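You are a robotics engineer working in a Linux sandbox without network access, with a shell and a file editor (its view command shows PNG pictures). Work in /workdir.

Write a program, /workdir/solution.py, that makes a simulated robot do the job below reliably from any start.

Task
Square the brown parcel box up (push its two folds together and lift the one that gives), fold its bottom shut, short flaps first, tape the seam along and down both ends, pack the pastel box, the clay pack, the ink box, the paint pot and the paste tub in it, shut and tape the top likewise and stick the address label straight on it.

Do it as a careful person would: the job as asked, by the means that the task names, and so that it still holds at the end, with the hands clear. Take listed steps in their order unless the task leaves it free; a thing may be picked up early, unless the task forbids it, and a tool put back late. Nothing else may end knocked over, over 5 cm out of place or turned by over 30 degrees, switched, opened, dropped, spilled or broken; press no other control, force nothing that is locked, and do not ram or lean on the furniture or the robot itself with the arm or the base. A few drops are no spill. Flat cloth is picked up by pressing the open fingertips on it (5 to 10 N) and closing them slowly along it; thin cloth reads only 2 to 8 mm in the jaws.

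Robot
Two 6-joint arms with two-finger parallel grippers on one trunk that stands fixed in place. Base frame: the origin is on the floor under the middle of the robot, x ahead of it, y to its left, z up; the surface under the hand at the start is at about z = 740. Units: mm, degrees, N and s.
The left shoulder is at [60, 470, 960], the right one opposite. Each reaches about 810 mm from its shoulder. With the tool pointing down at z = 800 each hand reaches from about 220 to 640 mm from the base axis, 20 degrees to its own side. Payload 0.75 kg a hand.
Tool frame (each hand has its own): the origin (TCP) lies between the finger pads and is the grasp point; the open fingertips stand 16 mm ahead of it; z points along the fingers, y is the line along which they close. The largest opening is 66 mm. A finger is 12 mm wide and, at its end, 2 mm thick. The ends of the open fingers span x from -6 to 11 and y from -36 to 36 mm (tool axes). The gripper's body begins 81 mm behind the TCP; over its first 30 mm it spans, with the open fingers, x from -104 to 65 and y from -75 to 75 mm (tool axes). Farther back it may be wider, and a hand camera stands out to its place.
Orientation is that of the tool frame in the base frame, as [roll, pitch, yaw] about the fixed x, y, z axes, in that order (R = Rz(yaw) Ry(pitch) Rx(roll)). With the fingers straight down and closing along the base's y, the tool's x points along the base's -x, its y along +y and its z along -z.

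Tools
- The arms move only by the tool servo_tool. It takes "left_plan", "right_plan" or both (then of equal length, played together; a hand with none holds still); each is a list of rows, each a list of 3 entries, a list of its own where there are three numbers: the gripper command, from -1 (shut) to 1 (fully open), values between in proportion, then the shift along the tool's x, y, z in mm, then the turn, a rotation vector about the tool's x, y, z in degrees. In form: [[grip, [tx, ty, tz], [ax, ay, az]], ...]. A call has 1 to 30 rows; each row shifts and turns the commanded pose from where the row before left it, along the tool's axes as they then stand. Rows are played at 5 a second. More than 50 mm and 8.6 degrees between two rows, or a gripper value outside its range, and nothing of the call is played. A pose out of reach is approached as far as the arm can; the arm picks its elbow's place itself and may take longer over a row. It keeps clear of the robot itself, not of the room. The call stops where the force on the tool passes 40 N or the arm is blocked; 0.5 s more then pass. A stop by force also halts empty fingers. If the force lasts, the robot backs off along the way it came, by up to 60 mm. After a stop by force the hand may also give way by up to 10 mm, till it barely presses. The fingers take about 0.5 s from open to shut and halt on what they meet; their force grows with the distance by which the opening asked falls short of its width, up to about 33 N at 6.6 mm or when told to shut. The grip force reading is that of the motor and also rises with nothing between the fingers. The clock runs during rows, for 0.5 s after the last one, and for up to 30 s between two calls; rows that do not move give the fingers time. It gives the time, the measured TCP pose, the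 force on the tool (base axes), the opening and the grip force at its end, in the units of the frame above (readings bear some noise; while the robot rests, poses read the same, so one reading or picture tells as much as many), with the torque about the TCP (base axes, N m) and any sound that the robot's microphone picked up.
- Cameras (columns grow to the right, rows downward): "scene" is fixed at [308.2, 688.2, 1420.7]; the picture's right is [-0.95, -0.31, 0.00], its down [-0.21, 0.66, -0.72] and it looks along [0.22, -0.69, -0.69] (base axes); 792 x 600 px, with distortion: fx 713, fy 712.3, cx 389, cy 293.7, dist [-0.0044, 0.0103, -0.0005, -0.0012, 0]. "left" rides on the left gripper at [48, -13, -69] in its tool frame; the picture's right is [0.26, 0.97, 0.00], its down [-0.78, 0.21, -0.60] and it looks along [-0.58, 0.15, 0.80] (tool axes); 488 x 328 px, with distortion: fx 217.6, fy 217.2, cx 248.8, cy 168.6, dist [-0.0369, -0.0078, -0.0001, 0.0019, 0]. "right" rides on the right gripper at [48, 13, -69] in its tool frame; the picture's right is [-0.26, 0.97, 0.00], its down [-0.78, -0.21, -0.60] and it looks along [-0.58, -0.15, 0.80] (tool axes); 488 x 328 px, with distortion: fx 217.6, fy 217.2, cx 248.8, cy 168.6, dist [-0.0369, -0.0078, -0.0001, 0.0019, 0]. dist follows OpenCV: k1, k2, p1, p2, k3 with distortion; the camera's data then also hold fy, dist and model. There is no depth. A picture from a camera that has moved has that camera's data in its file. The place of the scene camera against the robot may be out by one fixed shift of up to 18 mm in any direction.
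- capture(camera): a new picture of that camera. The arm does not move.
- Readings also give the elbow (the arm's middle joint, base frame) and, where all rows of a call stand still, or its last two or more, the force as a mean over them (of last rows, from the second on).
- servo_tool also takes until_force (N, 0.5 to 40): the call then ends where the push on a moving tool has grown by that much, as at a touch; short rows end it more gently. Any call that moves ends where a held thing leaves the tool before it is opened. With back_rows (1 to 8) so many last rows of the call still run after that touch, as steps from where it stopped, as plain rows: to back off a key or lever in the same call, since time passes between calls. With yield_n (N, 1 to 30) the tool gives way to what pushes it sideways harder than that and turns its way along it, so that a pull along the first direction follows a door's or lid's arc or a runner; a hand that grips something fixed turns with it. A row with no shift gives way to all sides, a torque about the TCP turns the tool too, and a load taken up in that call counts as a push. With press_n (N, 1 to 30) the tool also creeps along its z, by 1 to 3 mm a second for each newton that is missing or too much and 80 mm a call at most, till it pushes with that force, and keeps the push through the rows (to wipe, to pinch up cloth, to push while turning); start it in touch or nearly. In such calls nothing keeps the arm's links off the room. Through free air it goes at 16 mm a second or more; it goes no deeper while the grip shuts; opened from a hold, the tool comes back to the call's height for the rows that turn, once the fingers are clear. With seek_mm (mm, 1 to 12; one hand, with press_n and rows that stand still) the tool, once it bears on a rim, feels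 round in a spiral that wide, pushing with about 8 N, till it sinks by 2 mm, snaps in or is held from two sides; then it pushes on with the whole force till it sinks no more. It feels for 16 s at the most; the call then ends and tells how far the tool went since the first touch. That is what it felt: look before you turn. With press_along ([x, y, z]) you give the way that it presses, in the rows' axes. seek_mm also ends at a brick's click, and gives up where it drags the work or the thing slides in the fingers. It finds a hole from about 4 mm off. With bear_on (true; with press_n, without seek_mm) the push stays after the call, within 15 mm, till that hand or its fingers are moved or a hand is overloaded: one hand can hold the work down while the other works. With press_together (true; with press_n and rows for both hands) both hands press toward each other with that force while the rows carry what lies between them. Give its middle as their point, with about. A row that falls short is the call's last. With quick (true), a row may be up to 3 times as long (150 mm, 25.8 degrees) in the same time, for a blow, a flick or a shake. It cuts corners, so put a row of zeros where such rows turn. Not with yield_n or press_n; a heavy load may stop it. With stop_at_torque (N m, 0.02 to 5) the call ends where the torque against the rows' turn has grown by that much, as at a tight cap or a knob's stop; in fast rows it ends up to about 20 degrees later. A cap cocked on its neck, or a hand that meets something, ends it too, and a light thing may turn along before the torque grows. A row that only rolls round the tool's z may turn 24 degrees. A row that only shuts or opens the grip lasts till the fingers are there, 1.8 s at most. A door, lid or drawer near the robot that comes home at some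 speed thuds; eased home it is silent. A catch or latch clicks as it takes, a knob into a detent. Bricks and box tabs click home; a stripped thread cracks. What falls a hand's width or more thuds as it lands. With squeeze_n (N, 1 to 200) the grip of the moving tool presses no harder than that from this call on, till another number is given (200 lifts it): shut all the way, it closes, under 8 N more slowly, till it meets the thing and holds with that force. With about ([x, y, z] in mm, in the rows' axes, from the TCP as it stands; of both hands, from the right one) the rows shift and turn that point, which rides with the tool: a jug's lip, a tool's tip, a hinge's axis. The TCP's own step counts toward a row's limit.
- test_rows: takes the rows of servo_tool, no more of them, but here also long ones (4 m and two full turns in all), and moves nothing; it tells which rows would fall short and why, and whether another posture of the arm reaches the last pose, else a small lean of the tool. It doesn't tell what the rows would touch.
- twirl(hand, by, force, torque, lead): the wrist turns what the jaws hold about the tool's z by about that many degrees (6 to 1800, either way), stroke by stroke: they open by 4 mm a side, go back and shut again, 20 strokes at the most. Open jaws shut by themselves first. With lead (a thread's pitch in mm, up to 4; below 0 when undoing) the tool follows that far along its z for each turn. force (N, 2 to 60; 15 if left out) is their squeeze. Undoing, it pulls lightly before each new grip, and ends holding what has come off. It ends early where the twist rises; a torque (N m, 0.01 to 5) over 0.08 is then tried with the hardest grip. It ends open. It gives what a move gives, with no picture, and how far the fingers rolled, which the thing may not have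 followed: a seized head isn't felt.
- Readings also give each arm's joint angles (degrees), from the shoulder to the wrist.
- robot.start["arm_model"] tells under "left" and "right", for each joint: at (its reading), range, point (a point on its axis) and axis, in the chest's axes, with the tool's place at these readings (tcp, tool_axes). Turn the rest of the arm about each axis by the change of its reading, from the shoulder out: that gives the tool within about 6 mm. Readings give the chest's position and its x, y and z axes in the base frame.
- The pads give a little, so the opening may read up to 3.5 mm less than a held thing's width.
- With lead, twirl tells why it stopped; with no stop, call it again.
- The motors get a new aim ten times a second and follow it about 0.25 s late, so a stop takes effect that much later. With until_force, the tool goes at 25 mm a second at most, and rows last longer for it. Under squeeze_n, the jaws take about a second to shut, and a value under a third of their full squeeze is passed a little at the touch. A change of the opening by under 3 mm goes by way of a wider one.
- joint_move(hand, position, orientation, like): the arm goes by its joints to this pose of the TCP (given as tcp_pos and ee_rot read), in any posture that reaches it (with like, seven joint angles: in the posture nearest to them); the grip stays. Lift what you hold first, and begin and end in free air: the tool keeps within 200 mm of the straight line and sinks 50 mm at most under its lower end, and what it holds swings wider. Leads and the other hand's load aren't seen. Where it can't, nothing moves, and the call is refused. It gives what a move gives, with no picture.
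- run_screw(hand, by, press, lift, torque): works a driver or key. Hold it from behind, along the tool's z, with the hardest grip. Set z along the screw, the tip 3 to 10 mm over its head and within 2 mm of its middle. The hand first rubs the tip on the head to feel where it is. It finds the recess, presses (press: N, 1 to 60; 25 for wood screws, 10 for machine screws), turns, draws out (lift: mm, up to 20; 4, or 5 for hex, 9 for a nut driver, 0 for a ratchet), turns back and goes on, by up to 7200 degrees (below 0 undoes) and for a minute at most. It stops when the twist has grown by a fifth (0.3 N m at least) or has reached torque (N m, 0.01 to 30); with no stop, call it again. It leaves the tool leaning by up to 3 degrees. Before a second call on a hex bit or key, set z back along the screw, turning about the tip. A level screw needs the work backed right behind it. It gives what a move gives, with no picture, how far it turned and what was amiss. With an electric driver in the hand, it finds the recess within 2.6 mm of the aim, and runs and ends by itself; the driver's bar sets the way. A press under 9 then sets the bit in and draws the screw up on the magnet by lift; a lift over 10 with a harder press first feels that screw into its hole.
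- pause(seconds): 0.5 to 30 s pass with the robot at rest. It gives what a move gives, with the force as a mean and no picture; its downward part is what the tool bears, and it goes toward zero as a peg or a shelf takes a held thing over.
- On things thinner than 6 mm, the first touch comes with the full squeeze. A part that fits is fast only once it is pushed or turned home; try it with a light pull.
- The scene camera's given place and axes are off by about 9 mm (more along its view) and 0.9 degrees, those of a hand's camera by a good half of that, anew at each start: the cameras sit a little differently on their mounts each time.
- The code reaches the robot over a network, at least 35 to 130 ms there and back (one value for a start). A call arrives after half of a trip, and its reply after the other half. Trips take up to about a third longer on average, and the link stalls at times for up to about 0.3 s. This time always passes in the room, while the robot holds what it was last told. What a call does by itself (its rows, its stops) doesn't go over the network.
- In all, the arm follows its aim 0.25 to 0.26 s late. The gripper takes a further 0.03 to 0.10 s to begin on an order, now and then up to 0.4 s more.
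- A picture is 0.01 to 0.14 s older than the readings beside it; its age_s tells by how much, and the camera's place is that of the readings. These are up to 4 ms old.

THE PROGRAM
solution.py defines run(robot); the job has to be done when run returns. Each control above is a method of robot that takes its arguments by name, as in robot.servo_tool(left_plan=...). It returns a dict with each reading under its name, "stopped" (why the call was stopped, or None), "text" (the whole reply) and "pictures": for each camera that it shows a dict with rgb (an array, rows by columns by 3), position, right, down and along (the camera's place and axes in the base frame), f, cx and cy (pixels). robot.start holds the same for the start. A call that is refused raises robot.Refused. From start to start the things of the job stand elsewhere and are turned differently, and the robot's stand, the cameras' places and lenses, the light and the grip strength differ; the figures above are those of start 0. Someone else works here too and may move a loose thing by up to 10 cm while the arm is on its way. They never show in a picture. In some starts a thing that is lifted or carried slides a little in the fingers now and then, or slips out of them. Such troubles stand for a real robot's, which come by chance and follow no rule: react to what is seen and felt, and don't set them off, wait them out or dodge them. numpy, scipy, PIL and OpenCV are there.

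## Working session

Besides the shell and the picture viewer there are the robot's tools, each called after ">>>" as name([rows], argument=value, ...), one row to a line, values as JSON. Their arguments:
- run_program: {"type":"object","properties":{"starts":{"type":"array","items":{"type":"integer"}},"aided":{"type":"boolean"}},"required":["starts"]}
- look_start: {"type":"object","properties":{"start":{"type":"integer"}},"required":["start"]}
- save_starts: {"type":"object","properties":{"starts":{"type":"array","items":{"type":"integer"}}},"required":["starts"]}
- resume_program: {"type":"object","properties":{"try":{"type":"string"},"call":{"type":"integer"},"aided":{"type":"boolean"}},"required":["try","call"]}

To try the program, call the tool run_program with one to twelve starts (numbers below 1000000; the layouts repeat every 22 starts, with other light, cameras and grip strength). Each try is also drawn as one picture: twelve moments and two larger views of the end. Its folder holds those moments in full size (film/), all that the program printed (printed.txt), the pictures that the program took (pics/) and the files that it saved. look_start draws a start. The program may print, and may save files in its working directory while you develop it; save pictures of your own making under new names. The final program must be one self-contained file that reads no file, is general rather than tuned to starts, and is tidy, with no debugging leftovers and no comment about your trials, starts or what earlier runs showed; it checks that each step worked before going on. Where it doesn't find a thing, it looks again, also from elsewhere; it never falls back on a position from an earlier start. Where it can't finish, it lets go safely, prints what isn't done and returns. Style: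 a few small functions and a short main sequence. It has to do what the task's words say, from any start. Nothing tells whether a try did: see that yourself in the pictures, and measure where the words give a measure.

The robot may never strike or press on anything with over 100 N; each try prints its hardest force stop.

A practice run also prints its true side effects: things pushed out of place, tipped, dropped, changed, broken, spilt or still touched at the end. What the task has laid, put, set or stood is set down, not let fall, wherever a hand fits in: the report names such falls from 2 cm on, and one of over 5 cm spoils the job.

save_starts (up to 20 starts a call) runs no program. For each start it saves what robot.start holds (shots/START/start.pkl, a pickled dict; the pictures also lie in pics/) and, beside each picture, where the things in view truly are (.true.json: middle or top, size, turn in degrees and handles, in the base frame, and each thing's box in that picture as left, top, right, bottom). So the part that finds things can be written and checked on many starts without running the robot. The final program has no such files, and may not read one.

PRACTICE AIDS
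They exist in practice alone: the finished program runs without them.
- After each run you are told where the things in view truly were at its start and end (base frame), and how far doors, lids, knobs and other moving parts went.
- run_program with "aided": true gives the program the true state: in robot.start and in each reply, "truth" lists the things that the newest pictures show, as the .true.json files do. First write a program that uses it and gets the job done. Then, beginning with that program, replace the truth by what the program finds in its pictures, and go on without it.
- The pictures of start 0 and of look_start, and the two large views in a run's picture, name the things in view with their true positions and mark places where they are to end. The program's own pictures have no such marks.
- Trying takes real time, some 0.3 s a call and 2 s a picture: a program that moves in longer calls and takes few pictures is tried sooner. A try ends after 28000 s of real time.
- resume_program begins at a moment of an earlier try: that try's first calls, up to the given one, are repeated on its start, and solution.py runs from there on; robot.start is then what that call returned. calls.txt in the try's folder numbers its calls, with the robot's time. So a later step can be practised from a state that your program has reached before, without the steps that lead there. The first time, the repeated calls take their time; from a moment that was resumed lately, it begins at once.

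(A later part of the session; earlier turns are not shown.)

>>> run_program(starts=[51,77,85,87,61,90,91,92,93,94,96,97], aided=true)

```text
start 51: the program ran to its end; ended at 903 s after 489 calls; force stops 0; side effects: none; picture: runs/102_start51/film.png
truly, at the start (base frame, mm): brown parcel box middle [480.0, -32.0, 742.0], turned -86.0 degrees; pastel box middle [655.0, 228.0, 757.0], turned -121.0 degrees; brown parcel box inside top [440.0, -35.0, 823.0], turned -86.0 degrees; clay pack middle [610.0, 309.0, 760.0], turned -121.0 degrees; ink box middle [544.0, 354.0, 773.0], turned -121.0 degrees; paint pot middle [555.0, 219.0, 769.0], turned -31.0 degrees; paste tub middle [495.0, 273.0, 764.0], turned -31.0 degrees; address label middle [721.0, -197.0, 815.0], turned -86.0 degrees; brown parcel box left bottom flap middle [395.0, -8.0, 748.0], turned to 0.0 degrees (shut 90.0, open 0.0); brown parcel box front bottom flap middle [393.0, -39.0, 742.0], turned to 0.0 degrees (shut 90.0, open 0.0); brown parcel box back bottom flap middle [405.0, -198.0, 751.0], turned to 0.0 degrees (shut 90.0, open 0.0); brown parcel box left wall middle [477.0, -2.0, 748.0], turned to 2.0 degrees (shut 90.0, open 0.0); brown parcel box back wall middle [492.0, -192.0, 751.0], turned to 178.0 degrees (shut 90.0, open 0.0); brown parcel box left top flap middle [560.0, 4.0, 748.0], turned to 0.0 degrees (shut 90.0, open 0.0); brown parcel box front top flap middle [566.0, -26.0, 742.0], turned to 0.0 degrees (shut 90.0, open 0.0); brown parcel box back top flap middle [578.0, -185.0, 751.0], turned to 0.0 degrees (shut 90.0, open 0.0)
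truly, at the end (base frame, mm): brown parcel box middle [448.0, -18.0, 866.0], turned 147.0 degrees; pastel box middle [655.0, 228.0, 757.0], turned -121.0 degrees; brown parcel box inside top [404.0, -87.0, 906.0], turned 147.0 degrees; clay pack middle [610.0, 309.0, 760.0], turned -121.0 degrees; ink box middle [544.0, 354.0, 773.0], turned -121.0 degrees; paint pot middle [555.0, 219.0, 769.0], turned -31.0 degrees; paste tub middle [495.0, 273.0, 764.0], turned -31.0 degrees; address label middle [721.0, -197.0, 815.0], turned -86.0 degrees; brown parcel box left bottom flap middle [463.0, -124.0, 908.0], turned to 90.0 degrees (shut 90.0, open 0.0); brown parcel box left wall middle [497.0, -147.0, 866.0], turned to 89.0 degrees (shut 90.0, open 0.0); brown parcel box right wall middle [309.0, -26.0, 866.0], turned to 89.0 degrees (shut 90.0, open 0.0); brown parcel box right bottom flap middle [343.0, -49.0, 908.0], turned to 90.0 degrees (shut 90.0, open 0.0); brown parcel box back bottom flap middle [380.0, -120.0, 913.0], turned to 89.5 degrees (shut 90.0, open 0.0); brown parcel box front bottom flap middle [426.0, -52.0, 912.0], turned to 90.3 degrees (shut 90.0, open 0.0); brown parcel box left top flap middle [497.0, -147.0, 784.0], turned to 0.0 degrees (shut 90.0, open 0.0); brown parcel box back wall middle [358.0, -155.0, 866.0], turned to 91.0 degrees (shut 90.0, open 0.0)
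truly, parts that move: brown parcel box left bottom flap turns from 90 (shut) to 0 (open) degrees: 0 at the start, 0 to 113.5 on the way, 90 at the end; brown parcel box front bottom flap turns from 90 (shut) to 0 (open) degrees: 0 at the start, -4.3 to 90.3 on the way, 90.3 at the end; brown parcel box back bottom flap turns from 90 (shut) to 0 (open) degrees: 0 at the start, -8.9 to 90.3 on the way, 89.5 at the end; brown parcel box left wall turns from 90 (shut) to 0 (open) degrees: 2 at the start, 2 to 124.2 on the way, 89 at the end; brown parcel box back wall turns from 90 (shut) to 0 (open) degrees: 178 at the start, 55.8 to 178 on the way, 91 at the end; brown parcel box left top flap turns from 90 (shut) to 0 (open) degrees: 0 at the start, 0 to 0 on the way, 0 at the end; brown parcel box front top flap turns from 90 (shut) to 0 (open) degrees: 0 at the start, -1.7 to 3.2 on the way, 2 at the end; brown parcel box back top flap turns from 90 (shut) to 0 (open) degrees: 0 at the start, -4.3 to 2.8 on the way, -0.8 at the end
Letting go to look again: the tape did not sound like one piece.
EXC tape_bottom Trouble('the tape does not stick from end to end')

start 77: the program ran to its end; ended at 982 s after 549 calls; force stops 0; side effects: none; picture: runs/102_start77/film.png
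truly, at the start (base frame, mm): brown parcel box middle [465.0, -25.0, 742.0], turned -90.0 degrees; pastel box middle [524.0, 411.0, 757.0], turned 19.0 degrees; brown parcel box inside top [425.0, -25.0, 823.0], turned -90.0 degrees; clay pack middle [508.0, 320.0, 760.0], turned 19.0 degrees; ink box middle [529.0, 243.0, 773.0], turned 19.0 degrees; paint pot middle [607.0, 355.0, 769.0], turned 109.0 degrees; paste tub middle [619.0, 274.0, 764.0], turned 109.0 degrees; address label middle [679.0, -180.0, 815.0], turned -90.0 degrees; brown parcel box front bottom flap middle [379.0, -25.0, 742.0], turned to 0.0 degrees (shut 90.0, open 0.0); brown parcel box left bottom flap middle [383.0, 5.0, 748.0], turned to 0.0 degrees (shut 90.0, open 0.0); brown parcel box back bottom flap middle [379.0, -185.0, 751.0], turned to 0.0 degrees (shut 90.0, open 0.0); brown parcel box left wall middle [465.0, 5.0, 748.0], turned to 2.0 degrees (shut 90.0, open 0.0); brown parcel box back wall middle [465.0, -185.0, 751.0], turned to 178.0 degrees (shut 90.0, open 0.0); goods tray middle [550.0, 335.0, 745.0], turned 19.0 degrees; brown parcel box left top flap middle [547.0, 5.0, 748.0], turned to 0.0 degrees (shut 90.0, open 0.0); brown parcel box front top flap middle [551.0, -25.0, 742.0], turned to 0.0 degrees (shut 90.0, open 0.0)
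truly, at the end (base frame, mm): brown parcel box middle [401.0, 121.0, 787.0], turned -6.0 degrees; address label middle [679.0, -180.0, 815.0], turned -90.0 degrees; label feeder middle [705.0, -180.0, 777.0], turned -90.0 degrees; red tape gun middle [498.0, -386.0, 769.0], turned 1.0 degrees; brown parcel box right top flap middle [463.0, 32.0, 829.0], turned to 90.0 degrees (shut 90.0, open 0.0); brown parcel box back top flap middle [389.0, -2.0, 833.0], turned to 89.9 degrees (shut 90.0, open 0.0); brown parcel box back wall middle [385.0, -42.0, 787.0], turned to 90.2 degrees (shut 90.0, open 0.0); brown parcel box right wall middle [504.0, 28.0, 787.0], turned to 89.8 degrees (shut 90.0, open 0.0); brown parcel box front top flap middle [396.0, 80.0, 833.0], turned to 90.2 degrees (shut 90.0, open 0.0); brown parcel box left top flap middle [322.0, 47.0, 829.0], turned to 90.0 degrees (shut 90.0, open 0.0); brown parcel box left wall middle [281.0, 51.0, 787.0], turned to 89.8 degrees (shut 90.0, open 0.0); goods tray middle [550.0, 335.0, 745.0], turned 19.0 degrees
truly, parts that move: brown parcel box front bottom flap turns from 90 (shut) to 0 (open) degrees: 0 at the start, -4.9 to 90.3 on the way, 90 at the end; brown parcel box left bottom flap turns from 90 (shut) to 0 (open) degrees: 0 at the start, -0.3 to 112.5 on the way, 89.7 at the end; brown parcel box back bottom flap turns from 90 (shut) to 0 (open) degrees: 0 at the start, -9.4 to 90.3 on the way, 90 at the end; brown parcel box left wall turns from 90 (shut) to 0 (open) degrees: 2 at the start, 2 to 123.1 on the way, 89.8 at the end; brown parcel box back wall turns from 90 (shut) to 0 (open) degrees: 178 at the start, 56.9 to 178 on the way, 90.2 at the end; brown parcel box left top flap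 turns from 90 (shut) to 0 (open) degrees: 0 at the start, 0 to 106.7 on the way, 90 at the end; brown parcel box front top flap turns from 90 (shut) to 0 (open) degrees: 0 at the start, -2.1 to 90.3 on the way, 90.2 at the end; brown parcel box back top flap turns from 90 (shut) to 0 (open) degrees: 0 at the start, -4.8 to 90.3 on the way, 89.9 at the end
Letting go to look again: I cannot find the label.
Letting go to look again: I cannot find the label.
Letting go to look again: I cannot find the label.
EXC label Trouble('I cannot get hold of the label')

start 85: the program ran to its end; ended at 1079 s after 599 calls; force stops 0; side effects: none; picture: runs/102_start85/film.png
truly, at the start (base frame, mm): brown parcel box middle [502.0, -69.0, 742.0], turned -89.0 degrees; pastel box middle [452.0, 281.0, 757.0], turned 121.0 degrees; brown parcel box inside top [463.0, -69.0, 823.0], turned -89.0 degrees; clay pack middle [544.0, 283.0, 760.0], turned 121.0 degrees; ink box middle [615.0, 320.0, 773.0], turned 121.0 degrees; paint pot middle [491.0, 374.0, 769.0], turned -149.0 degrees; paste tub middle [567.0, 401.0, 764.0], turned -149.0 degrees; address label middle [679.0, -230.0, 815.0], turned -90.0 degrees; brown parcel box left bottom flap middle [420.0, -39.0, 748.0], turned to 0.0 degrees (shut 90.0, open 0.0); brown parcel box front bottom flap middle [416.0, -70.0, 742.0], turned to 0.0 degrees (shut 90.0, open 0.0); brown parcel box back bottom flap middle [418.0, -229.0, 751.0], turned to 0.0 degrees (shut 90.0, open 0.0); brown parcel box left wall middle [502.0, -38.0, 748.0], turned to 2.0 degrees (shut 90.0, open 0.0); brown parcel box right bottom flap middle [422.0, -260.0, 745.0], turned to -0.0 degrees (shut 90.0, open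 0.0); brown parcel box back wall middle [504.0, -228.0, 751.0], turned to 178.0 degrees (shut 90.0, open 0.0); brown parcel box right wall middle [505.0, -259.0, 745.0], turned to 2.0 degrees (shut 90.0, open 0.0); goods tray middle [521.0, 322.0, 745.0], turned 121.0 degrees
truly, at the end (base frame, mm): brown parcel box middle [399.0, 119.0, 787.0], turned -6.0 degrees; address label middle [394.0, -5.0, 835.0], turned -96.0 degrees; red tape gun middle [495.0, -442.0, 769.0], turned -7.0 degrees; brown parcel box front top flap middle [395.0, 79.0, 833.0], turned to 90.1 degrees (shut 90.0, open 0.0); brown parcel box left top flap middle [321.0, 45.0, 829.0], turned to 89.8 degrees (shut 90.0, open 0.0); goods tray middle [521.0, 322.0, 745.0], turned 120.0 degrees; teal t-shirt middle [674.0, -670.0, 775.0]; brown parcel box left wall middle [281.0, 49.0, 787.0], turned to 89.1 degrees (shut 90.0, open 0.0); label feeder middle [705.0, -230.0, 777.0], turned -90.0 degrees; brown parcel box right top flap middle [463.0, 30.0, 829.0], turned to 89.8 degrees (shut 90.0, open 0.0); brown parcel box back top flap middle [389.0, -4.0, 833.0], turned to 89.9 degrees (shut 90.0, open 0.0); brown parcel box right wall middle [503.0, 26.0, 787.0], turned to 89.1 degrees (shut 90.0, open 0.0); brown parcel box back wall middle [385.0, -44.0, 787.0], turned to 90.9 degrees (shut 90.0, open 0.0); brown parcel box back bottom flap middle [389.0, -4.0, 742.0], turned to 90.0 degrees (shut 90.0, open 0.0)
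truly, parts that move: brown parcel box left bottom flap turns from 90 (shut) to 0 (open) degrees: 0 at the start, 0 to 116 on the way, 89.7 at the end; brown parcel box front bottom flap turns from 90 (shut) to 0 (open) degrees: 0 at the start, -4.4 to 90.3 on the way, 90 at the end; brown parcel box back bottom flap turns from 90 (shut) to 0 (open) degrees: 0 at the start, -10.6 to 90.3 on the way, 90 at the end; brown parcel box left wall turns from 90 (shut) to 0 (open) degrees: 2 at the start, 2 to 124.7 on the way, 89.1 at the end; brown parcel box right bottom flap turns from 90 (shut) to 0 (open) degrees: -0 at the start, -1.5 to 107.9 on the way, 89.7 at the end; brown parcel box back wall turns from 90 (shut) to 0 (open) degrees: 178 at the start, 55.3 to 178 on the way, 90.9 at the end; brown parcel box right wall turns from 90 (shut) to 0 (open) degrees: 2 at the start, 2 to 124.7 on the way, 89.1 at the end; brown parcel box right top flap turns from 90 (shut) to 0 (open) degrees: -0 at the start, -0 to 108.7 on the way, 89.8 at the end
Letting go to look again: stopped in row 4 (left hand): the held thing left the tool; the commanded pose is now the measured one.
Letting go to look again: the paste tub is no longer where it was.
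DONE 1732s

start 87: the program ran to its end; ended at 1181 s after 601 calls; force stops 0; side effects: none; picture: runs/102_start87/film.png
truly, at the start (base frame, mm): pastel box middle [458.0, 379.0, 757.0], turned 53.0 degrees; brown parcel box inside top [462.0, 15.0, 823.0], turned -123.0 degrees; clay pack middle [494.0, 295.0, 760.0], turned 53.0 degrees; ink box middle [555.0, 242.0, 773.0], turned 53.0 degrees; paint pot middle [558.0, 378.0, 769.0], turned 143.0 degrees; paste tub middle [612.0, 318.0, 764.0], turned 143.0 degrees; address label middle [688.0, -206.0, 815.0], turned -88.0 degrees; brown parcel box back bottom flap middle [337.0, -95.0, 751.0], turned to 0.0 degrees (shut 90.0, open 0.0); brown parcel box right bottom flap middle [324.0, -122.0, 745.0], turned to -0.0 degrees (shut 90.0, open 0.0); brown parcel box back wall middle [409.0, -141.0, 751.0], turned to 178.0 degrees (shut 90.0, open 0.0); brown parcel box right wall middle [393.0, -167.0, 745.0], turned to 2.0 degrees (shut 90.0, open 0.0); brown parcel box front bottom flap middle [423.0, 40.0, 742.0], turned to 0.0 degrees (shut 90.0, open 0.0); brown parcel box left bottom flap middle [443.0, 63.0, 748.0], turned to 0.0 degrees (shut 90.0, open 0.0); brown parcel box left wall middle [512.0, 19.0, 748.0], turned to 2.0 degrees (shut 90.0, open 0.0); brown parcel box back top flap middle [482.0, -188.0, 751.0], turned to 0.0 degrees (shut 90.0, open 0.0); brown parcel box right top flap middle [462.0, -211.0, 745.0], turned to -0.0 degrees (shut 90.0, open 0.0)
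truly, at the end (base frame, mm): brown parcel box middle [405.0, 122.0, 787.0], turned -7.0 degrees; address label middle [396.0, 1.0, 835.0], turned -97.0 degrees; red tape gun middle [529.0, -440.0, 769.0], turned -5.0 degrees; teal t-shirt middle [674.0, -620.0, 775.0]; brown parcel box front top flap middle [400.0, 82.0, 833.0], turned to 90.1 degrees (shut 90.0, open 0.0); brown parcel box left top flap middle [325.0, 50.0, 829.0], turned to 89.8 degrees (shut 90.0, open 0.0); goods tray middle [521.0, 331.0, 745.0], turned 53.0 degrees; label feeder middle [713.0, -205.0, 777.0], turned -88.0 degrees; brown parcel box left wall middle [285.0, 54.0, 787.0], turned to 89.4 degrees (shut 90.0, open 0.0); brown parcel box right top flap middle [466.0, 32.0, 829.0], turned to 89.8 degrees (shut 90.0, open 0.0); brown parcel box back top flap middle [392.0, 0.0, 833.0], turned to 90.0 degrees (shut 90.0, open 0.0); brown parcel box right wall middle [507.0, 27.0, 787.0], turned to 89.4 degrees (shut 90.0, open 0.0); brown parcel box back wall middle [387.0, -41.0, 787.0], turned to 90.6 degrees (shut 90.0, open 0.0)
truly, parts that move: brown parcel box back bottom flap turns from 90 (shut) to 0 (open) degrees: 0 at the start, -10.6 to 90.3 on the way, 90 at the end; brown parcel box right bottom flap turns from 90 (shut) to 0 (open) degrees: -0 at the start, -0.8 to 109 on the way, 89.7 at the end; brown parcel box back wall turns from 90 (shut) to 0 (open) degrees: 178 at the start, 56.5 to 178 on the way, 90.6 at the end; brown parcel box right wall turns from 90 (shut) to 0 (open) degrees: 2 at the start, 2 to 123.5 on the way, 89.4 at the end; brown parcel box front bottom flap turns from 90 (shut) to 0 (open) degrees: 0 at the start, -4.3 to 90.3 on the way,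 90 at the end; brown parcel box left bottom flap turns from 90 (shut) to 0 (open) degrees: 0 at the start, 0 to 114.3 on the way, 89.7 at the end; brown parcel box left wall turns from 90 (shut) to 0 (open) degrees: 2 at the start, 2 to 123.5 on the way, 89.4 at the end; brown parcel box back top flap turns from 90 (shut) to 0 (open) degrees: 0 at the start, -6 to 90.3 on the way, 90 at the end
DONE 1922s

start 61: the program ran to its end; ended at 879 s after 475 calls; force stops 0; side effects: none; picture: runs/102_start61/film.png
truly, at the start (base frame, mm): brown parcel box middle [421.0, -75.0, 742.0], turned -108.0 degrees; pastel box middle [516.0, 298.0, 757.0], turned -80.0 degrees; brown parcel box inside top [384.0, -63.0, 823.0], turned -108.0 degrees; clay pack middle [429.0, 328.0, 760.0], turned -80.0 degrees; ink box middle [349.0, 320.0, 773.0], turned -80.0 degrees; paint pot middle [447.0, 225.0, 769.0], turned 10.0 degrees; paste tub middle [366.0, 226.0, 764.0], turned 10.0 degrees; address label middle [623.0, -315.0, 815.0], turned -120.0 degrees; brown parcel box back bottom flap middle [290.0, -201.0, 751.0], turned to 0.0 degrees (shut 90.0, open 0.0); brown parcel box front bottom flap middle [339.0, -48.0, 742.0], turned to 0.0 degrees (shut 90.0, open 0.0); brown parcel box left bottom flap middle [352.0, -21.0, 748.0], turned to 0.0 degrees (shut 90.0, open 0.0); brown parcel box back wall middle [372.0, -227.0, 751.0], turned to 178.0 degrees (shut 90.0, open 0.0); goods tray middle [437.0, 284.0, 745.0], turned -80.0 degrees; brown parcel box left wall middle [431.0, -46.0, 748.0], turned to 2.0 degrees (shut 90.0, open 0.0); brown parcel box right bottom flap middle [284.0, -230.0, 745.0], turned to -0.0 degrees (shut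 90.0, open 0.0); brown parcel box right wall middle [363.0, -256.0, 745.0], turned to 2.0 degrees (shut 90.0, open 0.0)
truly, at the end (base frame, mm): brown parcel box middle [450.0, 11.0, 866.0], turned 151.0 degrees; pastel box middle [516.0, 298.0, 757.0], turned -80.0 degrees; brown parcel box inside top [411.0, -61.0, 906.0], turned 151.0 degrees; clay pack middle [429.0, 328.0, 760.0], turned -80.0 degrees; ink box middle [349.0, 320.0, 773.0], turned -80.0 degrees; paint pot middle [447.0, 225.0, 769.0], turned 10.0 degrees; paste tub middle [366.0, 226.0, 764.0], turned 10.0 degrees; address label middle [623.0, -315.0, 815.0], turned -120.0 degrees; brown parcel box left bottom flap middle [473.0, -94.0, 908.0], turned to 90.0 degrees (shut 90.0, open 0.0); brown parcel box left wall middle [508.0, -114.0, 866.0], turned to 89.3 degrees (shut 90.0, open 0.0); brown parcel box right wall middle [312.0, -7.0, 866.0], turned to 89.3 degrees (shut 90.0, open 0.0); brown parcel box right bottom flap middle [347.0, -26.0, 908.0], turned to 90.0 degrees (shut 90.0, open 0.0); brown parcel box back bottom flap middle [389.0, -96.0, 912.0], turned to 89.8 degrees (shut 90.0, open 0.0); brown parcel box front bottom flap middle [430.0, -24.0, 912.0], turned to 90.2 degrees (shut 90.0, open 0.0); brown parcel box left top flap middle [508.0, -114.0, 784.0], turned to 0.0 degrees (shut 90.0, open 0.0); brown parcel box back wall middle [370.0, -132.0, 866.0], turned to 90.7 degrees (shut 90.0, open 0.0)
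truly, parts that move: brown parcel box back bottom flap turns from 90 (shut) to 0 (open) degrees: 0 at the start, -9.8 to 90.3 on the way, 89.8 at the end; brown parcel box front bottom flap turns from 90 (shut) to 0 (open) degrees: 0 at the start, -3.5 to 90.3 on the way, 90.2 at the end; brown parcel box left bottom flap turns from 90 (shut) to 0 (open) degrees: 0 at the start, -0.3 to 115.9 on the way, 90 at the end; brown parcel box back wall turns from 90 (shut) to 0 (open) degrees: 178 at the start, 55.4 to 178 on the way, 90.7 at the end; brown parcel box left wall turns from 90 (shut) to 0 (open) degrees: 2 at the start, 2 to 124.6 on the way, 89.3 at the end; brown parcel box right bottom flap turns from 90 (shut) to 0 (open) degrees: -0 at the start, -0.6 to 108.3 on the way, 90 at the end; brown parcel box right wall turns from 90 (shut) to 0 (open) degrees: 2 at the start, 2 to 124.7 on the way, 89.3 at the end; brown parcel box right top flap turns from 90 (shut) to 0 (open) degrees: -0 at the start, -0 to -0 on the way, 0 at the end
EXC tape_bottom Trouble('the tape does not stick from end to end')

start 90: the program ran to its end; ended at 998 s after 527 calls; force stops 0; side effects: none; picture: runs/102_start90/film.png
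truly, at the start (base frame, mm): brown parcel box middle [465.0, -75.0, 742.0], turned -90.0 degrees; pastel box middle [557.0, 370.0, 757.0], turned -43.0 degrees; brown parcel box inside top [425.0, -75.0, 823.0], turned -90.0 degrees; clay pack middle [469.0, 343.0, 760.0], turned -43.0 degrees; ink box middle [411.0, 288.0, 773.0], turned -43.0 degrees; paint pot middle [546.0, 271.0, 769.0], turned 47.0 degrees; paste tub middle [480.0, 223.0, 764.0], turned 47.0 degrees; address label middle [679.0, -230.0, 815.0], turned -90.0 degrees; brown parcel box left bottom flap middle [383.0, -45.0, 748.0], turned to 0.0 degrees (shut 90.0, open 0.0); brown parcel box front bottom flap middle [379.0, -75.0, 742.0], turned to 0.0 degrees (shut 90.0, open 0.0); brown parcel box left wall middle [465.0, -45.0, 748.0], turned to 2.0 degrees (shut 90.0, open 0.0); brown parcel box back bottom flap middle [379.0, -235.0, 751.0], turned to 0.0 degrees (shut 90.0, open 0.0); brown parcel box right bottom flap middle [383.0, -265.0, 745.0], turned to -0.0 degrees (shut 90.0, open 0.0); brown parcel box back wall middle [465.0, -235.0, 751.0], turned to 178.0 degrees (shut 90.0, open 0.0); brown parcel box left top flap middle [547.0, -45.0, 748.0], turned to 0.0 degrees (shut 90.0, open 0.0); brown parcel box front top flap middle [551.0, -75.0, 742.0], turned to 0.0 degrees (shut 90.0, open 0.0)
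truly, at the end (base frame, mm): brown parcel box middle [401.0, 123.0, 787.0], turned -7.0 degrees; address label middle [391.0, 2.0, 835.0], turned -96.0 degrees; red tape gun middle [510.0, -439.0, 769.0], turned -6.0 degrees; brown parcel box front top flap middle [396.0, 82.0, 833.0], turned to 90.1 degrees (shut 90.0, open 0.0); goods tray middle [502.0, 312.0, 745.0], turned -43.0 degrees; brown parcel box left top flap middle [322.0, 50.0, 829.0], turned to 89.8 degrees (shut 90.0, open 0.0); teal t-shirt middle [674.0, -670.0, 775.0]; brown parcel box left wall middle [282.0, 54.0, 787.0], turned to 89.2 degrees (shut 90.0, open 0.0); label feeder middle [705.0, -230.0, 777.0], turned -90.0 degrees; brown parcel box right top flap middle [464.0, 33.0, 829.0], turned to 89.9 degrees (shut 90.0, open 0.0); brown parcel box back top flap middle [389.0, 0.0, 833.0], turned to 90.1 degrees (shut 90.0, open 0.0); brown parcel box right wall middle [504.0, 29.0, 787.0], turned to 89.2 degrees (shut 90.0, open 0.0); brown parcel box back wall middle [385.0, -40.0, 787.0], turned to 90.8 degrees (shut 90.0, open 0.0)
truly, parts that move: brown parcel box left bottom flap turns from 90 (shut) to 0 (open) degrees: 0 at the start, 0 to 115.7 on the way, 89.7 at the end; brown parcel box front bottom flap turns from 90 (shut) to 0 (open) degrees: 0 at the start, -3.8 to 90.3 on the way, 90 at the end; brown parcel box left wall turns from 90 (shut) to 0 (open) degrees: 2 at the start, 2 to 124 on the way, 89.2 at the end; brown parcel box back bottom flap turns from 90 (shut) to 0 (open) degrees: 0 at the start, -10.4 to 90.3 on the way, 90 at the end; brown parcel box right bottom flap turns from 90 (shut) to 0 (open) degrees: -0 at the start, -1.5 to 108.1 on the way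, 89.7 at the end; brown parcel box back wall turns from 90 (shut) to 0 (open) degrees: 178 at the start, 56 to 178 on the way, 90.8 at the end; brown parcel box left top flap turns from 90 (shut) to 0 (open) degrees: 0 at the start, -0.5 to 106.3 on the way, 89.8 at the end; brown parcel box front top flap turns from 90 (shut) to 0 (open) degrees: 0 at the start, -0.9 to 90.3 on the way, 90.1 at the end
DONE 1612s

start 91: the program ran to its end; ended at 999 s after 539 calls; force stops 0; side effects: none; picture: runs/102_start91/film.png
truly, at the start (base frame, mm): brown parcel box middle [399.0, -77.0, 742.0], turned -96.0 degrees; pastel box middle [339.0, 301.0, 757.0], turned 79.0 degrees; brown parcel box inside top [360.0, -73.0, 823.0], turned -96.0 degrees; clay pack middle [409.0, 242.0, 760.0], turned 79.0 degrees; ink box middle [487.0, 222.0, 773.0], turned 79.0 degrees; paint pot middle [429.0, 345.0, 769.0], turned 169.0 degrees; paste tub middle [505.0, 315.0, 764.0], turned 169.0 degrees; address label middle [617.0, -337.0, 815.0], turned -100.0 degrees; goods tray middle [418.0, 286.0, 745.0], turned 79.0 degrees; brown parcel box front bottom flap middle [313.0, -68.0, 742.0], turned to 0.0 degrees (shut 90.0, open 0.0); brown parcel box left bottom flap middle [320.0, -39.0, 748.0], turned to 0.0 degrees (shut 90.0, open 0.0); brown parcel box back bottom flap middle [297.0, -227.0, 751.0], turned to 0.0 degrees (shut 90.0, open 0.0); brown parcel box left wall middle [402.0, -47.0, 748.0], turned to 2.0 degrees (shut 90.0, open 0.0); brown parcel box back wall middle [383.0, -236.0, 751.0], turned to 178.0 degrees (shut 90.0, open 0.0); brown parcel box left top flap middle [484.0, -55.0, 748.0], turned to 0.0 degrees (shut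 90.0, open 0.0); brown parcel box front top flap middle [485.0, -85.0, 742.0], turned to 0.0 degrees (shut 90.0, open 0.0)
truly, at the end (base frame, mm): brown parcel box middle [455.0, 9.0, 866.0], turned 147.0 degrees; pastel box middle [339.0, 301.0, 757.0], turned 79.0 degrees; brown parcel box inside top [411.0, -60.0, 906.0], turned 147.0 degrees; clay pack middle [409.0, 242.0, 760.0], turned 79.0 degrees; ink box middle [487.0, 222.0, 773.0], turned 79.0 degrees; paint pot middle [429.0, 345.0, 769.0], turned 169.0 degrees; paste tub middle [505.0, 315.0, 764.0], turned 169.0 degrees; address label middle [617.0, -337.0, 815.0], turned -100.0 degrees; brown parcel box left bottom flap middle [470.0, -98.0, 908.0], turned to 90.0 degrees (shut 90.0, open 0.0); brown parcel box left wall middle [504.0, -120.0, 866.0], turned to 89.2 degrees (shut 90.0, open 0.0); brown parcel box right bottom flap middle [350.0, -22.0, 908.0], turned to 90.0 degrees (shut 90.0, open 0.0); brown parcel box right wall middle [316.0, 1.0, 866.0], turned to 89.2 degrees (shut 90.0, open 0.0); brown parcel box back bottom flap middle [387.0, -94.0, 912.0], turned to 89.6 degrees (shut 90.0, open 0.0); brown parcel box front bottom flap middle [433.0, -26.0, 912.0], turned to 90.3 degrees (shut 90.0, open 0.0); brown parcel box left top flap middle [504.0, -120.0, 784.0], turned to 0.1 degrees (shut 90.0, open 0.0); brown parcel box right top flap middle [316.0, 1.0, 784.0], turned to 0.4 degrees (shut 90.0, open 0.0)
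truly, parts that move: brown parcel box front bottom flap turns from 90 (shut) to 0 (open) degrees: 0 at the start, -4.4 to 90.3 on the way, 90.3 at the end; brown parcel box left bottom flap turns from 90 (shut) to 0 (open) degrees: 0 at the start, 0 to 113.8 on the way, 90 at the end; brown parcel box back bottom flap turns from 90 (shut) to 0 (open) degrees: 0 at the start, -9.5 to 90.3 on the way, 89.6 at the end; brown parcel box left wall turns from 90 (shut) to 0 (open) degrees: 2 at the start, 2 to 123.6 on the way, 89.2 at the end; brown parcel box back wall turns from 90 (shut) to 0 (open) degrees: 178 at the start, 56.4 to 178 on the way, 90.8 at the end; brown parcel box left top flap turns from 90 (shut) to 0 (open) degrees: 0 at the start, 0 to 0.1 on the way, 0.1 at the end; brown parcel box front top flap turns from 90 (shut) to 0 (open) degrees: 0 at the start, -2.8 to 2.7 on the way, 2.1 at the end; brown parcel box back top flap turns from 90 (shut) to 0 (open) degrees: 0 at the start, -2.5 to 2.8 on the way, -0.6 at the end
Letting go to look again: the tape did not sound like one piece.
EXC tape_bottom Trouble('the tape does not stick from end to end')

start 92: the program ran to its end; ended at 987 s after 513 calls; force stops 2, the hardest at 43 N; side effects: none; picture: runs/102_start92/film.png
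truly, at the start (base frame, mm): pastel box middle [565.0, 387.0, 757.0], turned 47.0 degrees; brown parcel box inside top [457.0, -69.0, 823.0], turned -79.0 degrees; clay pack middle [592.0, 299.0, 760.0], turned 47.0 degrees; ink box middle [647.0, 241.0, 773.0], turned 47.0 degrees; paint pot middle [664.0, 376.0, 769.0], turned 137.0 degrees; paste tub middle [712.0, 310.0, 764.0], turned 137.0 degrees; address label middle [715.0, -209.0, 815.0], turned -94.0 degrees; brown parcel box left bottom flap middle [409.0, -47.0, 748.0], turned to 0.0 degrees (shut 90.0, open 0.0); brown parcel box front bottom flap middle [411.0, -78.0, 742.0], turned to 0.0 degrees (shut 90.0, open 0.0); brown parcel box left wall middle [490.0, -31.0, 748.0], turned to 2.0 degrees (shut 90.0, open 0.0); brown parcel box back bottom flap middle [443.0, -235.0, 751.0], turned to 0.0 degrees (shut 90.0, open 0.0); brown parcel box right bottom flap middle [452.0, -263.0, 745.0], turned to -0.0 degrees (shut 90.0, open 0.0); brown parcel box back wall middle [527.0, -218.0, 751.0], turned to 178.0 degrees (shut 90.0, open 0.0); brown parcel box left top flap middle [571.0, -15.0, 748.0], turned to 0.0 degrees (shut 90.0, open 0.0); brown parcel box right wall middle [533.0, -247.0, 745.0], turned to 2.0 degrees (shut 90.0, open 0.0); brown parcel box front top flap middle [581.0, -44.0, 742.0], turned to 0.0 degrees (shut 90.0, open 0.0)
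truly, at the end (base frame, mm): brown parcel box middle [445.0, 7.0, 787.0], turned -30.0 degrees; address label middle [715.0, -209.0, 815.0], turned -94.0 degrees; brown parcel box back top flap middle [382.0, -108.0, 858.0], turned to 52.3 degrees (shut 90.0, open 0.0); brown parcel box front top flap middle [433.0, -15.0, 865.0], turned to 38.7 degrees (shut 90.0, open 0.0); brown parcel box left top flap middle [344.0, -29.0, 831.0], turned to 87.2 degrees (shut 90.0, open 0.0); brown parcel box back wall middle [366.0, -136.0, 787.0], turned to 91.0 degrees (shut 90.0, open 0.0); brown parcel box left wall middle [309.0, -9.0, 787.0], turned to 89.0 degrees (shut 90.0, open 0.0); brown parcel box right top flap middle [467.0, -101.0, 831.0], turned to 88.0 degrees (shut 90.0, open 0.0); brown parcel box right wall middle [503.0, -121.0, 787.0], turned to 89.0 degrees (shut 90.0, open 0.0); red tape gun middle [509.0, -419.0, 769.0], turned -3.0 degrees; goods tray middle [623.0, 332.0, 745.0], turned 47.0 degrees; label feeder middle [741.0, -211.0, 777.0], turned -94.0 degrees
truly, parts that move: brown parcel box left bottom flap turns from 90 (shut) to 0 (open) degrees: 0 at the start, 0 to 113.8 on the way, 89.7 at the end; brown parcel box front bottom flap turns from 90 (shut) to 0 (open) degrees: 0 at the start, -4.7 to 90.3 on the way, 90 at the end; brown parcel box left wall turns from 90 (shut) to 0 (open) degrees: 2 at the start, 2 to 124.1 on the way, 89 at the end; brown parcel box back bottom flap turns from 90 (shut) to 0 (open) degrees: 0 at the start, -10.7 to 90.3 on the way, 90 at the end; brown parcel box right bottom flap turns from 90 (shut) to 0 (open) degrees: -0 at the start, -1.5 to 108.2 on the way, 89.7 at the end; brown parcel box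 back wall turns from 90 (shut) to 0 (open) degrees: 178 at the start, 55.9 to 178 on the way, 91 at the end; brown parcel box left top flap turns from 90 (shut) to 0 (open) degrees: 0 at the start, -0.6 to 107.2 on the way, 87.2 at the end; brown parcel box right wall turns from 90 (shut) to 0 (open) degrees: 2 at the start, 2 to 124.1 on the way, 89 at the end
Letting go to look again: stopped in row 12 (left hand): the force on the tool passed its limit at 43 N (the readings are from after the stop); the commanded pose is now the measured one.
Letting go to look again: stopped in row 18 (left hand): the force on the tool passed its limit at 40 N (the readings are from after the stop); the commanded pose is now the measured one.
Letting go to look again: the left hand missed the flap.
EXC fold_top Trouble('the flaps do not lie down')

start 93: the program ran to its end; ended at 1070 s after 571 calls; force stops 0; side effects: none; picture: runs/102_start93/film.png
truly, at the start (base frame, mm): brown parcel box middle [470.0, -33.0, 742.0], turned -109.0 degrees; pastel box middle [528.0, 401.0, 757.0], turned -46.0 degrees; brown parcel box inside top [432.0, -21.0, 823.0], turned -109.0 degrees; clay pack middle [439.0, 378.0, 760.0], turned -46.0 degrees; ink box middle [378.0, 326.0, 773.0], turned -46.0 degrees; paint pot middle [512.0, 302.0, 769.0], turned 44.0 degrees; paste tub middle [444.0, 257.0, 764.0], turned 44.0 degrees; address label middle [682.0, -229.0, 815.0], turned -84.0 degrees; brown parcel box back bottom flap middle [337.0, -157.0, 751.0], turned to 0.0 degrees (shut 90.0, open 0.0); brown parcel box front bottom flap middle [388.0, -6.0, 742.0], turned to 0.0 degrees (shut 90.0, open 0.0); brown parcel box left bottom flap middle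 [402.0, 22.0, 748.0], turned to 0.0 degrees (shut 90.0, open 0.0); brown parcel box back wall middle [419.0, -185.0, 751.0], turned to 178.0 degrees (shut 90.0, open 0.0); brown parcel box left wall middle [480.0, -5.0, 748.0], turned to 2.0 degrees (shut 90.0, open 0.0); brown parcel box back top flap middle [501.0, -212.0, 751.0], turned to 0.0 degrees (shut 90.0, open 0.0); brown parcel box front top flap middle [552.0, -61.0, 742.0], turned to 0.0 degrees (shut 90.0, open 0.0); brown parcel box left top flap middle [558.0, -31.0, 748.0], turned to 0.0 degrees (shut 90.0, open 0.0)
truly, at the end (base frame, mm): brown parcel box middle [403.0, 119.0, 787.0], turned -5.0 degrees; address label middle [403.0, -6.0, 835.0], turned -96.0 degrees; red tape gun middle [503.0, -440.0, 769.0], turned -18.0 degrees; goods tray middle [471.0, 345.0, 745.0], turned -46.0 degrees; brown parcel box front top flap middle [399.0, 79.0, 833.0], turned to 90.1 degrees (shut 90.0, open 0.0); brown parcel box left top flap middle [326.0, 45.0, 829.0], turned to 89.8 degrees (shut 90.0, open 0.0); teal t-shirt middle [673.0, -676.0, 775.0]; brown parcel box left wall middle [286.0, 48.0, 787.0], turned to 88.8 degrees (shut 90.0, open 0.0); label feeder middle [708.0, -226.0, 777.0], turned -84.0 degrees; brown parcel box right top flap middle [468.0, 30.0, 829.0], turned to 89.8 degrees (shut 90.0, open 0.0); brown parcel box front bottom flap middle [399.0, 79.0, 742.0], turned to 90.0 degrees (shut 90.0, open 0.0); brown parcel box back top flap middle [395.0, -4.0, 833.0], turned to 89.9 degrees (shut 90.0, open 0.0); brown parcel box right wall middle [509.0, 27.0, 787.0], turned to 88.8 degrees (shut 90.0, open 0.0); brown parcel box back wall middle [391.0, -44.0, 787.0], turned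 to 91.2 degrees (shut 90.0, open 0.0)
truly, parts that move: brown parcel box back bottom flap turns from 90 (shut) to 0 (open) degrees: 0 at the start, -9.4 to 90.3 on the way, 90 at the end; brown parcel box front bottom flap turns from 90 (shut) to 0 (open) degrees: 0 at the start, -4.3 to 90.3 on the way, 90 at the end; brown parcel box left bottom flap turns from 90 (shut) to 0 (open) degrees: 0 at the start, 0 to 114.9 on the way, 89.7 at the end; brown parcel box back wall turns from 90 (shut) to 0 (open) degrees: 178 at the start, 56.6 to 178 on the way, 91.2 at the end; brown parcel box left wall turns from 90 (shut) to 0 (open) degrees: 2 at the start, 2 to 123.4 on the way, 88.8 at the end; brown parcel box back top flap turns from 90 (shut) to 0 (open) degrees: 0 at the start, -7.7 to 90.3 on the way, 89.9 at the end; brown parcel box front top flap turns from 90 (shut) to 0 (open) degrees: 0 at the start, -1.2 to 90.3 on the way, 90.1 at the end; brown parcel box left top flap turns from 90 (shut) to 0 (open) degrees: 0 at the start, -1.5 to 108.2 on the way, 89.8 at the end
Letting go to look again: stopped in row 17 (right hand): the held thing left the tool; the commanded pose is now the measured one.
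DONE 1824s

start 94: the program ran to its end; ended at 879 s after 481 calls; force stops 0; side effects: pc carton back top is still touched; pc carton front top is still touched; picture: runs/102_start94/film.png
truly, at the start (base frame, mm): brown parcel box middle [465.0, -75.0, 742.0], turned -90.0 degrees; pastel box middle [370.0, 366.0, 757.0], turned 63.0 degrees; brown parcel box inside top [425.0, -75.0, 823.0], turned -90.0 degrees; clay pack middle [421.0, 290.0, 760.0], turned 63.0 degrees; ink box middle [490.0, 249.0, 773.0], turned 63.0 degrees; paint pot middle [468.0, 384.0, 769.0], turned 153.0 degrees; paste tub middle [533.0, 334.0, 764.0], turned 153.0 degrees; address label middle [679.0, -230.0, 815.0], turned -90.0 degrees; brown parcel box left bottom flap middle [383.0, -45.0, 748.0], turned to 0.0 degrees (shut 90.0, open 0.0); brown parcel box front bottom flap middle [379.0, -75.0, 742.0], turned to 0.0 degrees (shut 90.0, open 0.0); brown parcel box back bottom flap middle [379.0, -235.0, 751.0], turned to 0.0 degrees (shut 90.0, open 0.0); brown parcel box left wall middle [465.0, -45.0, 748.0], turned to 2.0 degrees (shut 90.0, open 0.0); brown parcel box back wall middle [465.0, -235.0, 751.0], turned to 178.0 degrees (shut 90.0, open 0.0); goods tray middle [441.0, 330.0, 745.0], turned 63.0 degrees; brown parcel box left top flap middle [547.0, -45.0, 748.0], turned to 0.0 degrees (shut 90.0, open 0.0); brown parcel box front top flap middle [551.0, -75.0, 742.0], turned to 0.0 degrees (shut 90.0, open 0.0)
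truly, at the end (base frame, mm): brown parcel box middle [452.0, -1.0, 787.0], turned -31.0 degrees; clay pack middle [471.0, -77.0, 761.0], turned 12.0 degrees; address label middle [679.0, -230.0, 815.0], turned -90.0 degrees; brown parcel box left top flap middle [350.0, -34.0, 830.0], turned to 89.4 degrees (shut 90.0, open 0.0); brown parcel box front top flap middle [431.0, -35.0, 838.0], turned to 82.6 degrees (shut 90.0, open 0.0); brown parcel box back top flap middle [390.0, -107.0, 837.0], turned to 84.8 degrees (shut 90.0, open 0.0); brown parcel box left wall middle [315.0, -13.0, 787.0], turned to 89.0 degrees (shut 90.0, open 0.0); brown parcel box right top flap middle [471.0, -109.0, 830.0], turned to 89.5 degrees (shut 90.0, open 0.0); brown parcel box back wall middle [368.0, -142.0, 787.0], turned to 91.0 degrees (shut 90.0, open 0.0); brown parcel box right bottom flap middle [471.0, -109.0, 745.0], turned to 89.7 degrees (shut 90.0, open 0.0); brown parcel box right wall middle [505.0, -130.0, 787.0], turned to 89.0 degrees (shut 90.0, open 0.0); red tape gun middle [467.0, -455.0, 789.0], turned 36.0 degrees; teal t-shirt middle [674.0, -670.0, 775.0]; label feeder middle [705.0, -230.0, 777.0], turned -90.0 degrees; goods tray middle [441.0, 330.0, 745.0], turned 63.0 degrees
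truly, parts that move: brown parcel box left bottom flap turns from 90 (shut) to 0 (open) degrees: 0 at the start, 0 to 112.6 on the way, 89.7 at the end; brown parcel box front bottom flap turns from 90 (shut) to 0 (open) degrees: 0 at the start, -4 to 90.3 on the way, 90 at the end; brown parcel box back bottom flap turns from 90 (shut) to 0 (open) degrees: 0 at the start, -9.2 to 90.3 on the way, 90 at the end; brown parcel box left wall turns from 90 (shut) to 0 (open) degrees: 2 at the start, 2 to 123.2 on the way, 89 at the end; brown parcel box back wall turns from 90 (shut) to 0 (open) degrees: 178 at the start, 56.8 to 178 on the way, 91 at the end; brown parcel box left top flap turns from 90 (shut) to 0 (open) degrees: 0 at the start, -1.3 to 107.7 on the way, 89.4 at the end; brown parcel box front top flap turns from 90 (shut) to 0 (open) degrees: 0 at the start, -3.2 to 90.3 on the way, 82.6 at the end; brown parcel box back top flap turns from 90 (shut) to 0 (open) degrees: 0 at the start, -3.1 to 90.3 on the way, 84.8 at the end
Letting go to look again: stopped in row 1 (right hand): the held thing left the tool; the commanded pose is now the measured one.
Letting go to look again: I cannot find the tape gun.
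Letting go to look again: I cannot find the tape gun.
Letting go to look again: I cannot find the tape gun.
EXC tape_top Trouble('I cannot get hold of the tape gun')

start 96: the program ran to its end; ended at 1176 s after 647 calls; force stops 0; side effects: none; picture: runs/102_start96/film.png
truly, at the start (base frame, mm): brown parcel box middle [492.0, 20.0, 742.0], turned -81.0 degrees; pastel box middle [387.0, 393.0, 757.0], turned 42.0 degrees; brown parcel box inside top [453.0, 13.0, 823.0], turned -81.0 degrees; clay pack middle [406.0, 303.0, 760.0], turned 42.0 degrees; ink box middle [456.0, 240.0, 773.0], turned 42.0 degrees; paint pot middle [485.0, 373.0, 769.0], turned 132.0 degrees; paste tub middle [527.0, 303.0, 764.0], turned 132.0 degrees; address label middle [692.0, -167.0, 815.0], turned -68.0 degrees; brown parcel box front bottom flap middle [407.0, 6.0, 742.0], turned to 0.0 degrees (shut 90.0, open 0.0); brown parcel box left bottom flap middle [406.0, 36.0, 748.0], turned to 0.0 degrees (shut 90.0, open 0.0); brown parcel box back bottom flap middle [432.0, -152.0, 751.0], turned to 0.0 degrees (shut 90.0, open 0.0); brown parcel box left wall middle [488.0, 50.0, 748.0], turned to 2.0 degrees (shut 90.0, open 0.0); goods tray middle [440.0, 333.0, 745.0], turned 42.0 degrees; brown parcel box back wall middle [518.0, -138.0, 751.0], turned to 178.0 degrees (shut 90.0, open 0.0); brown parcel box left top flap middle [569.0, 63.0, 748.0], turned to 0.0 degrees (shut 90.0, open 0.0); brown parcel box front top flap middle [578.0, 33.0, 742.0], turned to 0.0 degrees (shut 90.0, open 0.0)
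truly, at the end (base frame, mm): brown parcel box middle [403.0, 124.0, 787.0], turned -5.0 degrees; address label middle [398.0, 4.0, 835.0], turned -95.0 degrees; red tape gun middle [471.0, -352.0, 769.0], turned 6.0 degrees; goods tray middle [440.0, 333.0, 745.0], turned 42.0 degrees; brown parcel box front top flap middle [399.0, 83.0, 833.0], turned to 90.1 degrees (shut 90.0, open 0.0); brown parcel box left top flap middle [325.0, 49.0, 829.0], turned to 89.8 degrees (shut 90.0, open 0.0); brown parcel box back wall middle [389.0, -39.0, 787.0], turned to 90.8 degrees (shut 90.0, open 0.0); brown parcel box left wall middle [285.0, 53.0, 787.0], turned to 89.2 degrees (shut 90.0, open 0.0); brown parcel box back top flap middle [393.0, 1.0, 833.0], turned to 90.0 degrees (shut 90.0, open 0.0); teal t-shirt middle [674.0, -570.0, 775.0]; brown parcel box right top flap middle [467.0, 35.0, 829.0], turned to 89.8 degrees (shut 90.0, open 0.0); label feeder middle [716.0, -157.0, 777.0], turned -68.0 degrees; brown parcel box right wall middle [508.0, 32.0, 787.0], turned to 89.2 degrees (shut 90.0, open 0.0)
truly, parts that move: brown parcel box front bottom flap turns from 90 (shut) to 0 (open) degrees: 0 at the start, -4.2 to 90.3 on the way, 90 at the end; brown parcel box left bottom flap turns from 90 (shut) to 0 (open) degrees: 0 at the start, 0 to 114.8 on the way, 89.7 at the end; brown parcel box back bottom flap turns from 90 (shut) to 0 (open) degrees: 0 at the start, -10.6 to 90.3 on the way, 90 at the end; brown parcel box left wall turns from 90 (shut) to 0 (open) degrees: 2 at the start, 2 to 122.8 on the way, 89.2 at the end; brown parcel box back wall turns from 90 (shut) to 0 (open) degrees: 178 at the start, 57.2 to 178 on the way, 90.8 at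 the end; brown parcel box left top flap turns from 90 (shut) to 0 (open) degrees: 0 at the start, -0.4 to 109.3 on the way, 89.8 at the end; brown parcel box front top flap turns from 90 (shut) to 0 (open) degrees: 0 at the start, -2.4 to 90.3 on the way, 90.1 at the end; brown parcel box back top flap turns from 90 (shut) to 0 (open) degrees: 0 at the start, -7.3 to 90.3 on the way, 90 at the end
Letting go to look again: stopped in row 10 (right hand): the held thing left the tool; the commanded pose is now the measured one.
Letting go to look again: stopped in row 2 (left hand): the held thing left the tool; the commanded pose is now the measured one.
DONE 1950s

start 97: the program ran to its end; ended at 1034 s after 563 calls; force stops 0; side effects: none; picture: runs/102_start97/film.png
truly, at the start (base frame, mm): brown parcel box middle [412.0, -66.0, 742.0], turned -73.0 degrees; pastel box middle [615.0, 277.0, 757.0], turned -116.0 degrees; brown parcel box inside top [374.0, -78.0, 823.0], turned -73.0 degrees; clay pack middle [563.0, 353.0, 760.0], turned -116.0 degrees; ink box middle [493.0, 392.0, 773.0], turned -116.0 degrees; paint pot middle [517.0, 258.0, 769.0], turned -26.0 degrees; paste tub middle [451.0, 306.0, 764.0], turned -26.0 degrees; address label middle [691.0, -213.0, 815.0], turned -101.0 degrees; brown parcel box left bottom flap middle [325.0, -62.0, 748.0], turned to 0.0 degrees (shut 90.0, open 0.0); brown parcel box front bottom flap middle [330.0, -92.0, 742.0], turned to 0.0 degrees (shut 90.0, open 0.0); brown parcel box left wall middle [403.0, -37.0, 748.0], turned to 2.0 degrees (shut 90.0, open 0.0); brown parcel box back bottom flap middle [377.0, -244.0, 751.0], turned to 0.0 degrees (shut 90.0, open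 0.0); brown parcel box left top flap middle [482.0, -13.0, 748.0], turned to 0.0 degrees (shut 90.0, open 0.0); brown parcel box front top flap middle [495.0, -40.0, 742.0], turned to 0.0 degrees (shut 90.0, open 0.0); brown parcel box back wall middle [460.0, -219.0, 751.0], turned to 178.0 degrees (shut 90.0, open 0.0); brown parcel box right bottom flap middle [390.0, -272.0, 745.0], turned to -0.0 degrees (shut 90.0, open 0.0)
truly, at the end (base frame, mm): brown parcel box middle [400.0, 123.0, 787.0], turned -6.0 degrees; address label middle [398.0, -1.0, 835.0], turned -97.0 degrees; red tape gun middle [482.0, -425.0, 769.0], turned -4.0 degrees; brown parcel box front top flap middle [396.0, 83.0, 833.0], turned to 90.2 degrees (shut 90.0, open 0.0); brown parcel box left top flap middle [322.0, 50.0, 829.0], turned to 89.9 degrees (shut 90.0, open 0.0); goods tray middle [543.0, 312.0, 745.0], turned -116.0 degrees; brown parcel box left wall middle [282.0, 54.0, 787.0], turned to 88.9 degrees (shut 90.0, open 0.0); brown parcel box right top flap middle [464.0, 34.0, 829.0], turned to 89.9 degrees (shut 90.0, open 0.0); teal t-shirt middle [674.0, -670.0, 775.0]; brown parcel box back top flap middle [390.0, 1.0, 833.0], turned to 90.0 degrees (shut 90.0, open 0.0); label feeder middle [717.0, -217.0, 777.0], turned -101.0 degrees; brown parcel box back wall middle [386.0, -40.0, 787.0], turned to 91.1 degrees (shut 90.0, open 0.0); brown parcel box right wall middle [504.0, 30.0, 787.0], turned to 88.9 degrees (shut 90.0, open 0.0)
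truly, parts that move: brown parcel box left bottom flap turns from 90 (shut) to 0 (open) degrees: 0 at the start, 0 to 115 on the way, 89.7 at the end; brown parcel box front bottom flap turns from 90 (shut) to 0 (open) degrees: 0 at the start, -4.5 to 90.3 on the way, 90 at the end; brown parcel box left wall turns from 90 (shut) to 0 (open) degrees: 2 at the start, 2 to 124.8 on the way, 88.9 at the end; brown parcel box back bottom flap turns from 90 (shut) to 0 (open) degrees: 0 at the start, -10.8 to 90.3 on the way, 90 at the end; brown parcel box left top flap turns from 90 (shut) to 0 (open) degrees: 0 at the start, 0 to 107 on the way, 89.9 at the end; brown parcel box front top flap turns from 90 (shut) to 0 (open) degrees: 0 at the start, -1.3 to 90.3 on the way, 90.2 at the end; brown parcel box back wall turns from 90 (shut) to 0 (open) degrees: 178 at the start, 55.2 to 178 on the way, 91.1 at the end; brown parcel box right bottom flap turns from 90 (shut) to 0 (open) degrees: -0 at the start, -1.2 to 108.5 on the way, 89.7 at the end
Letting go to look again: the paint pot is no longer where it was.
DONE 1726s
```

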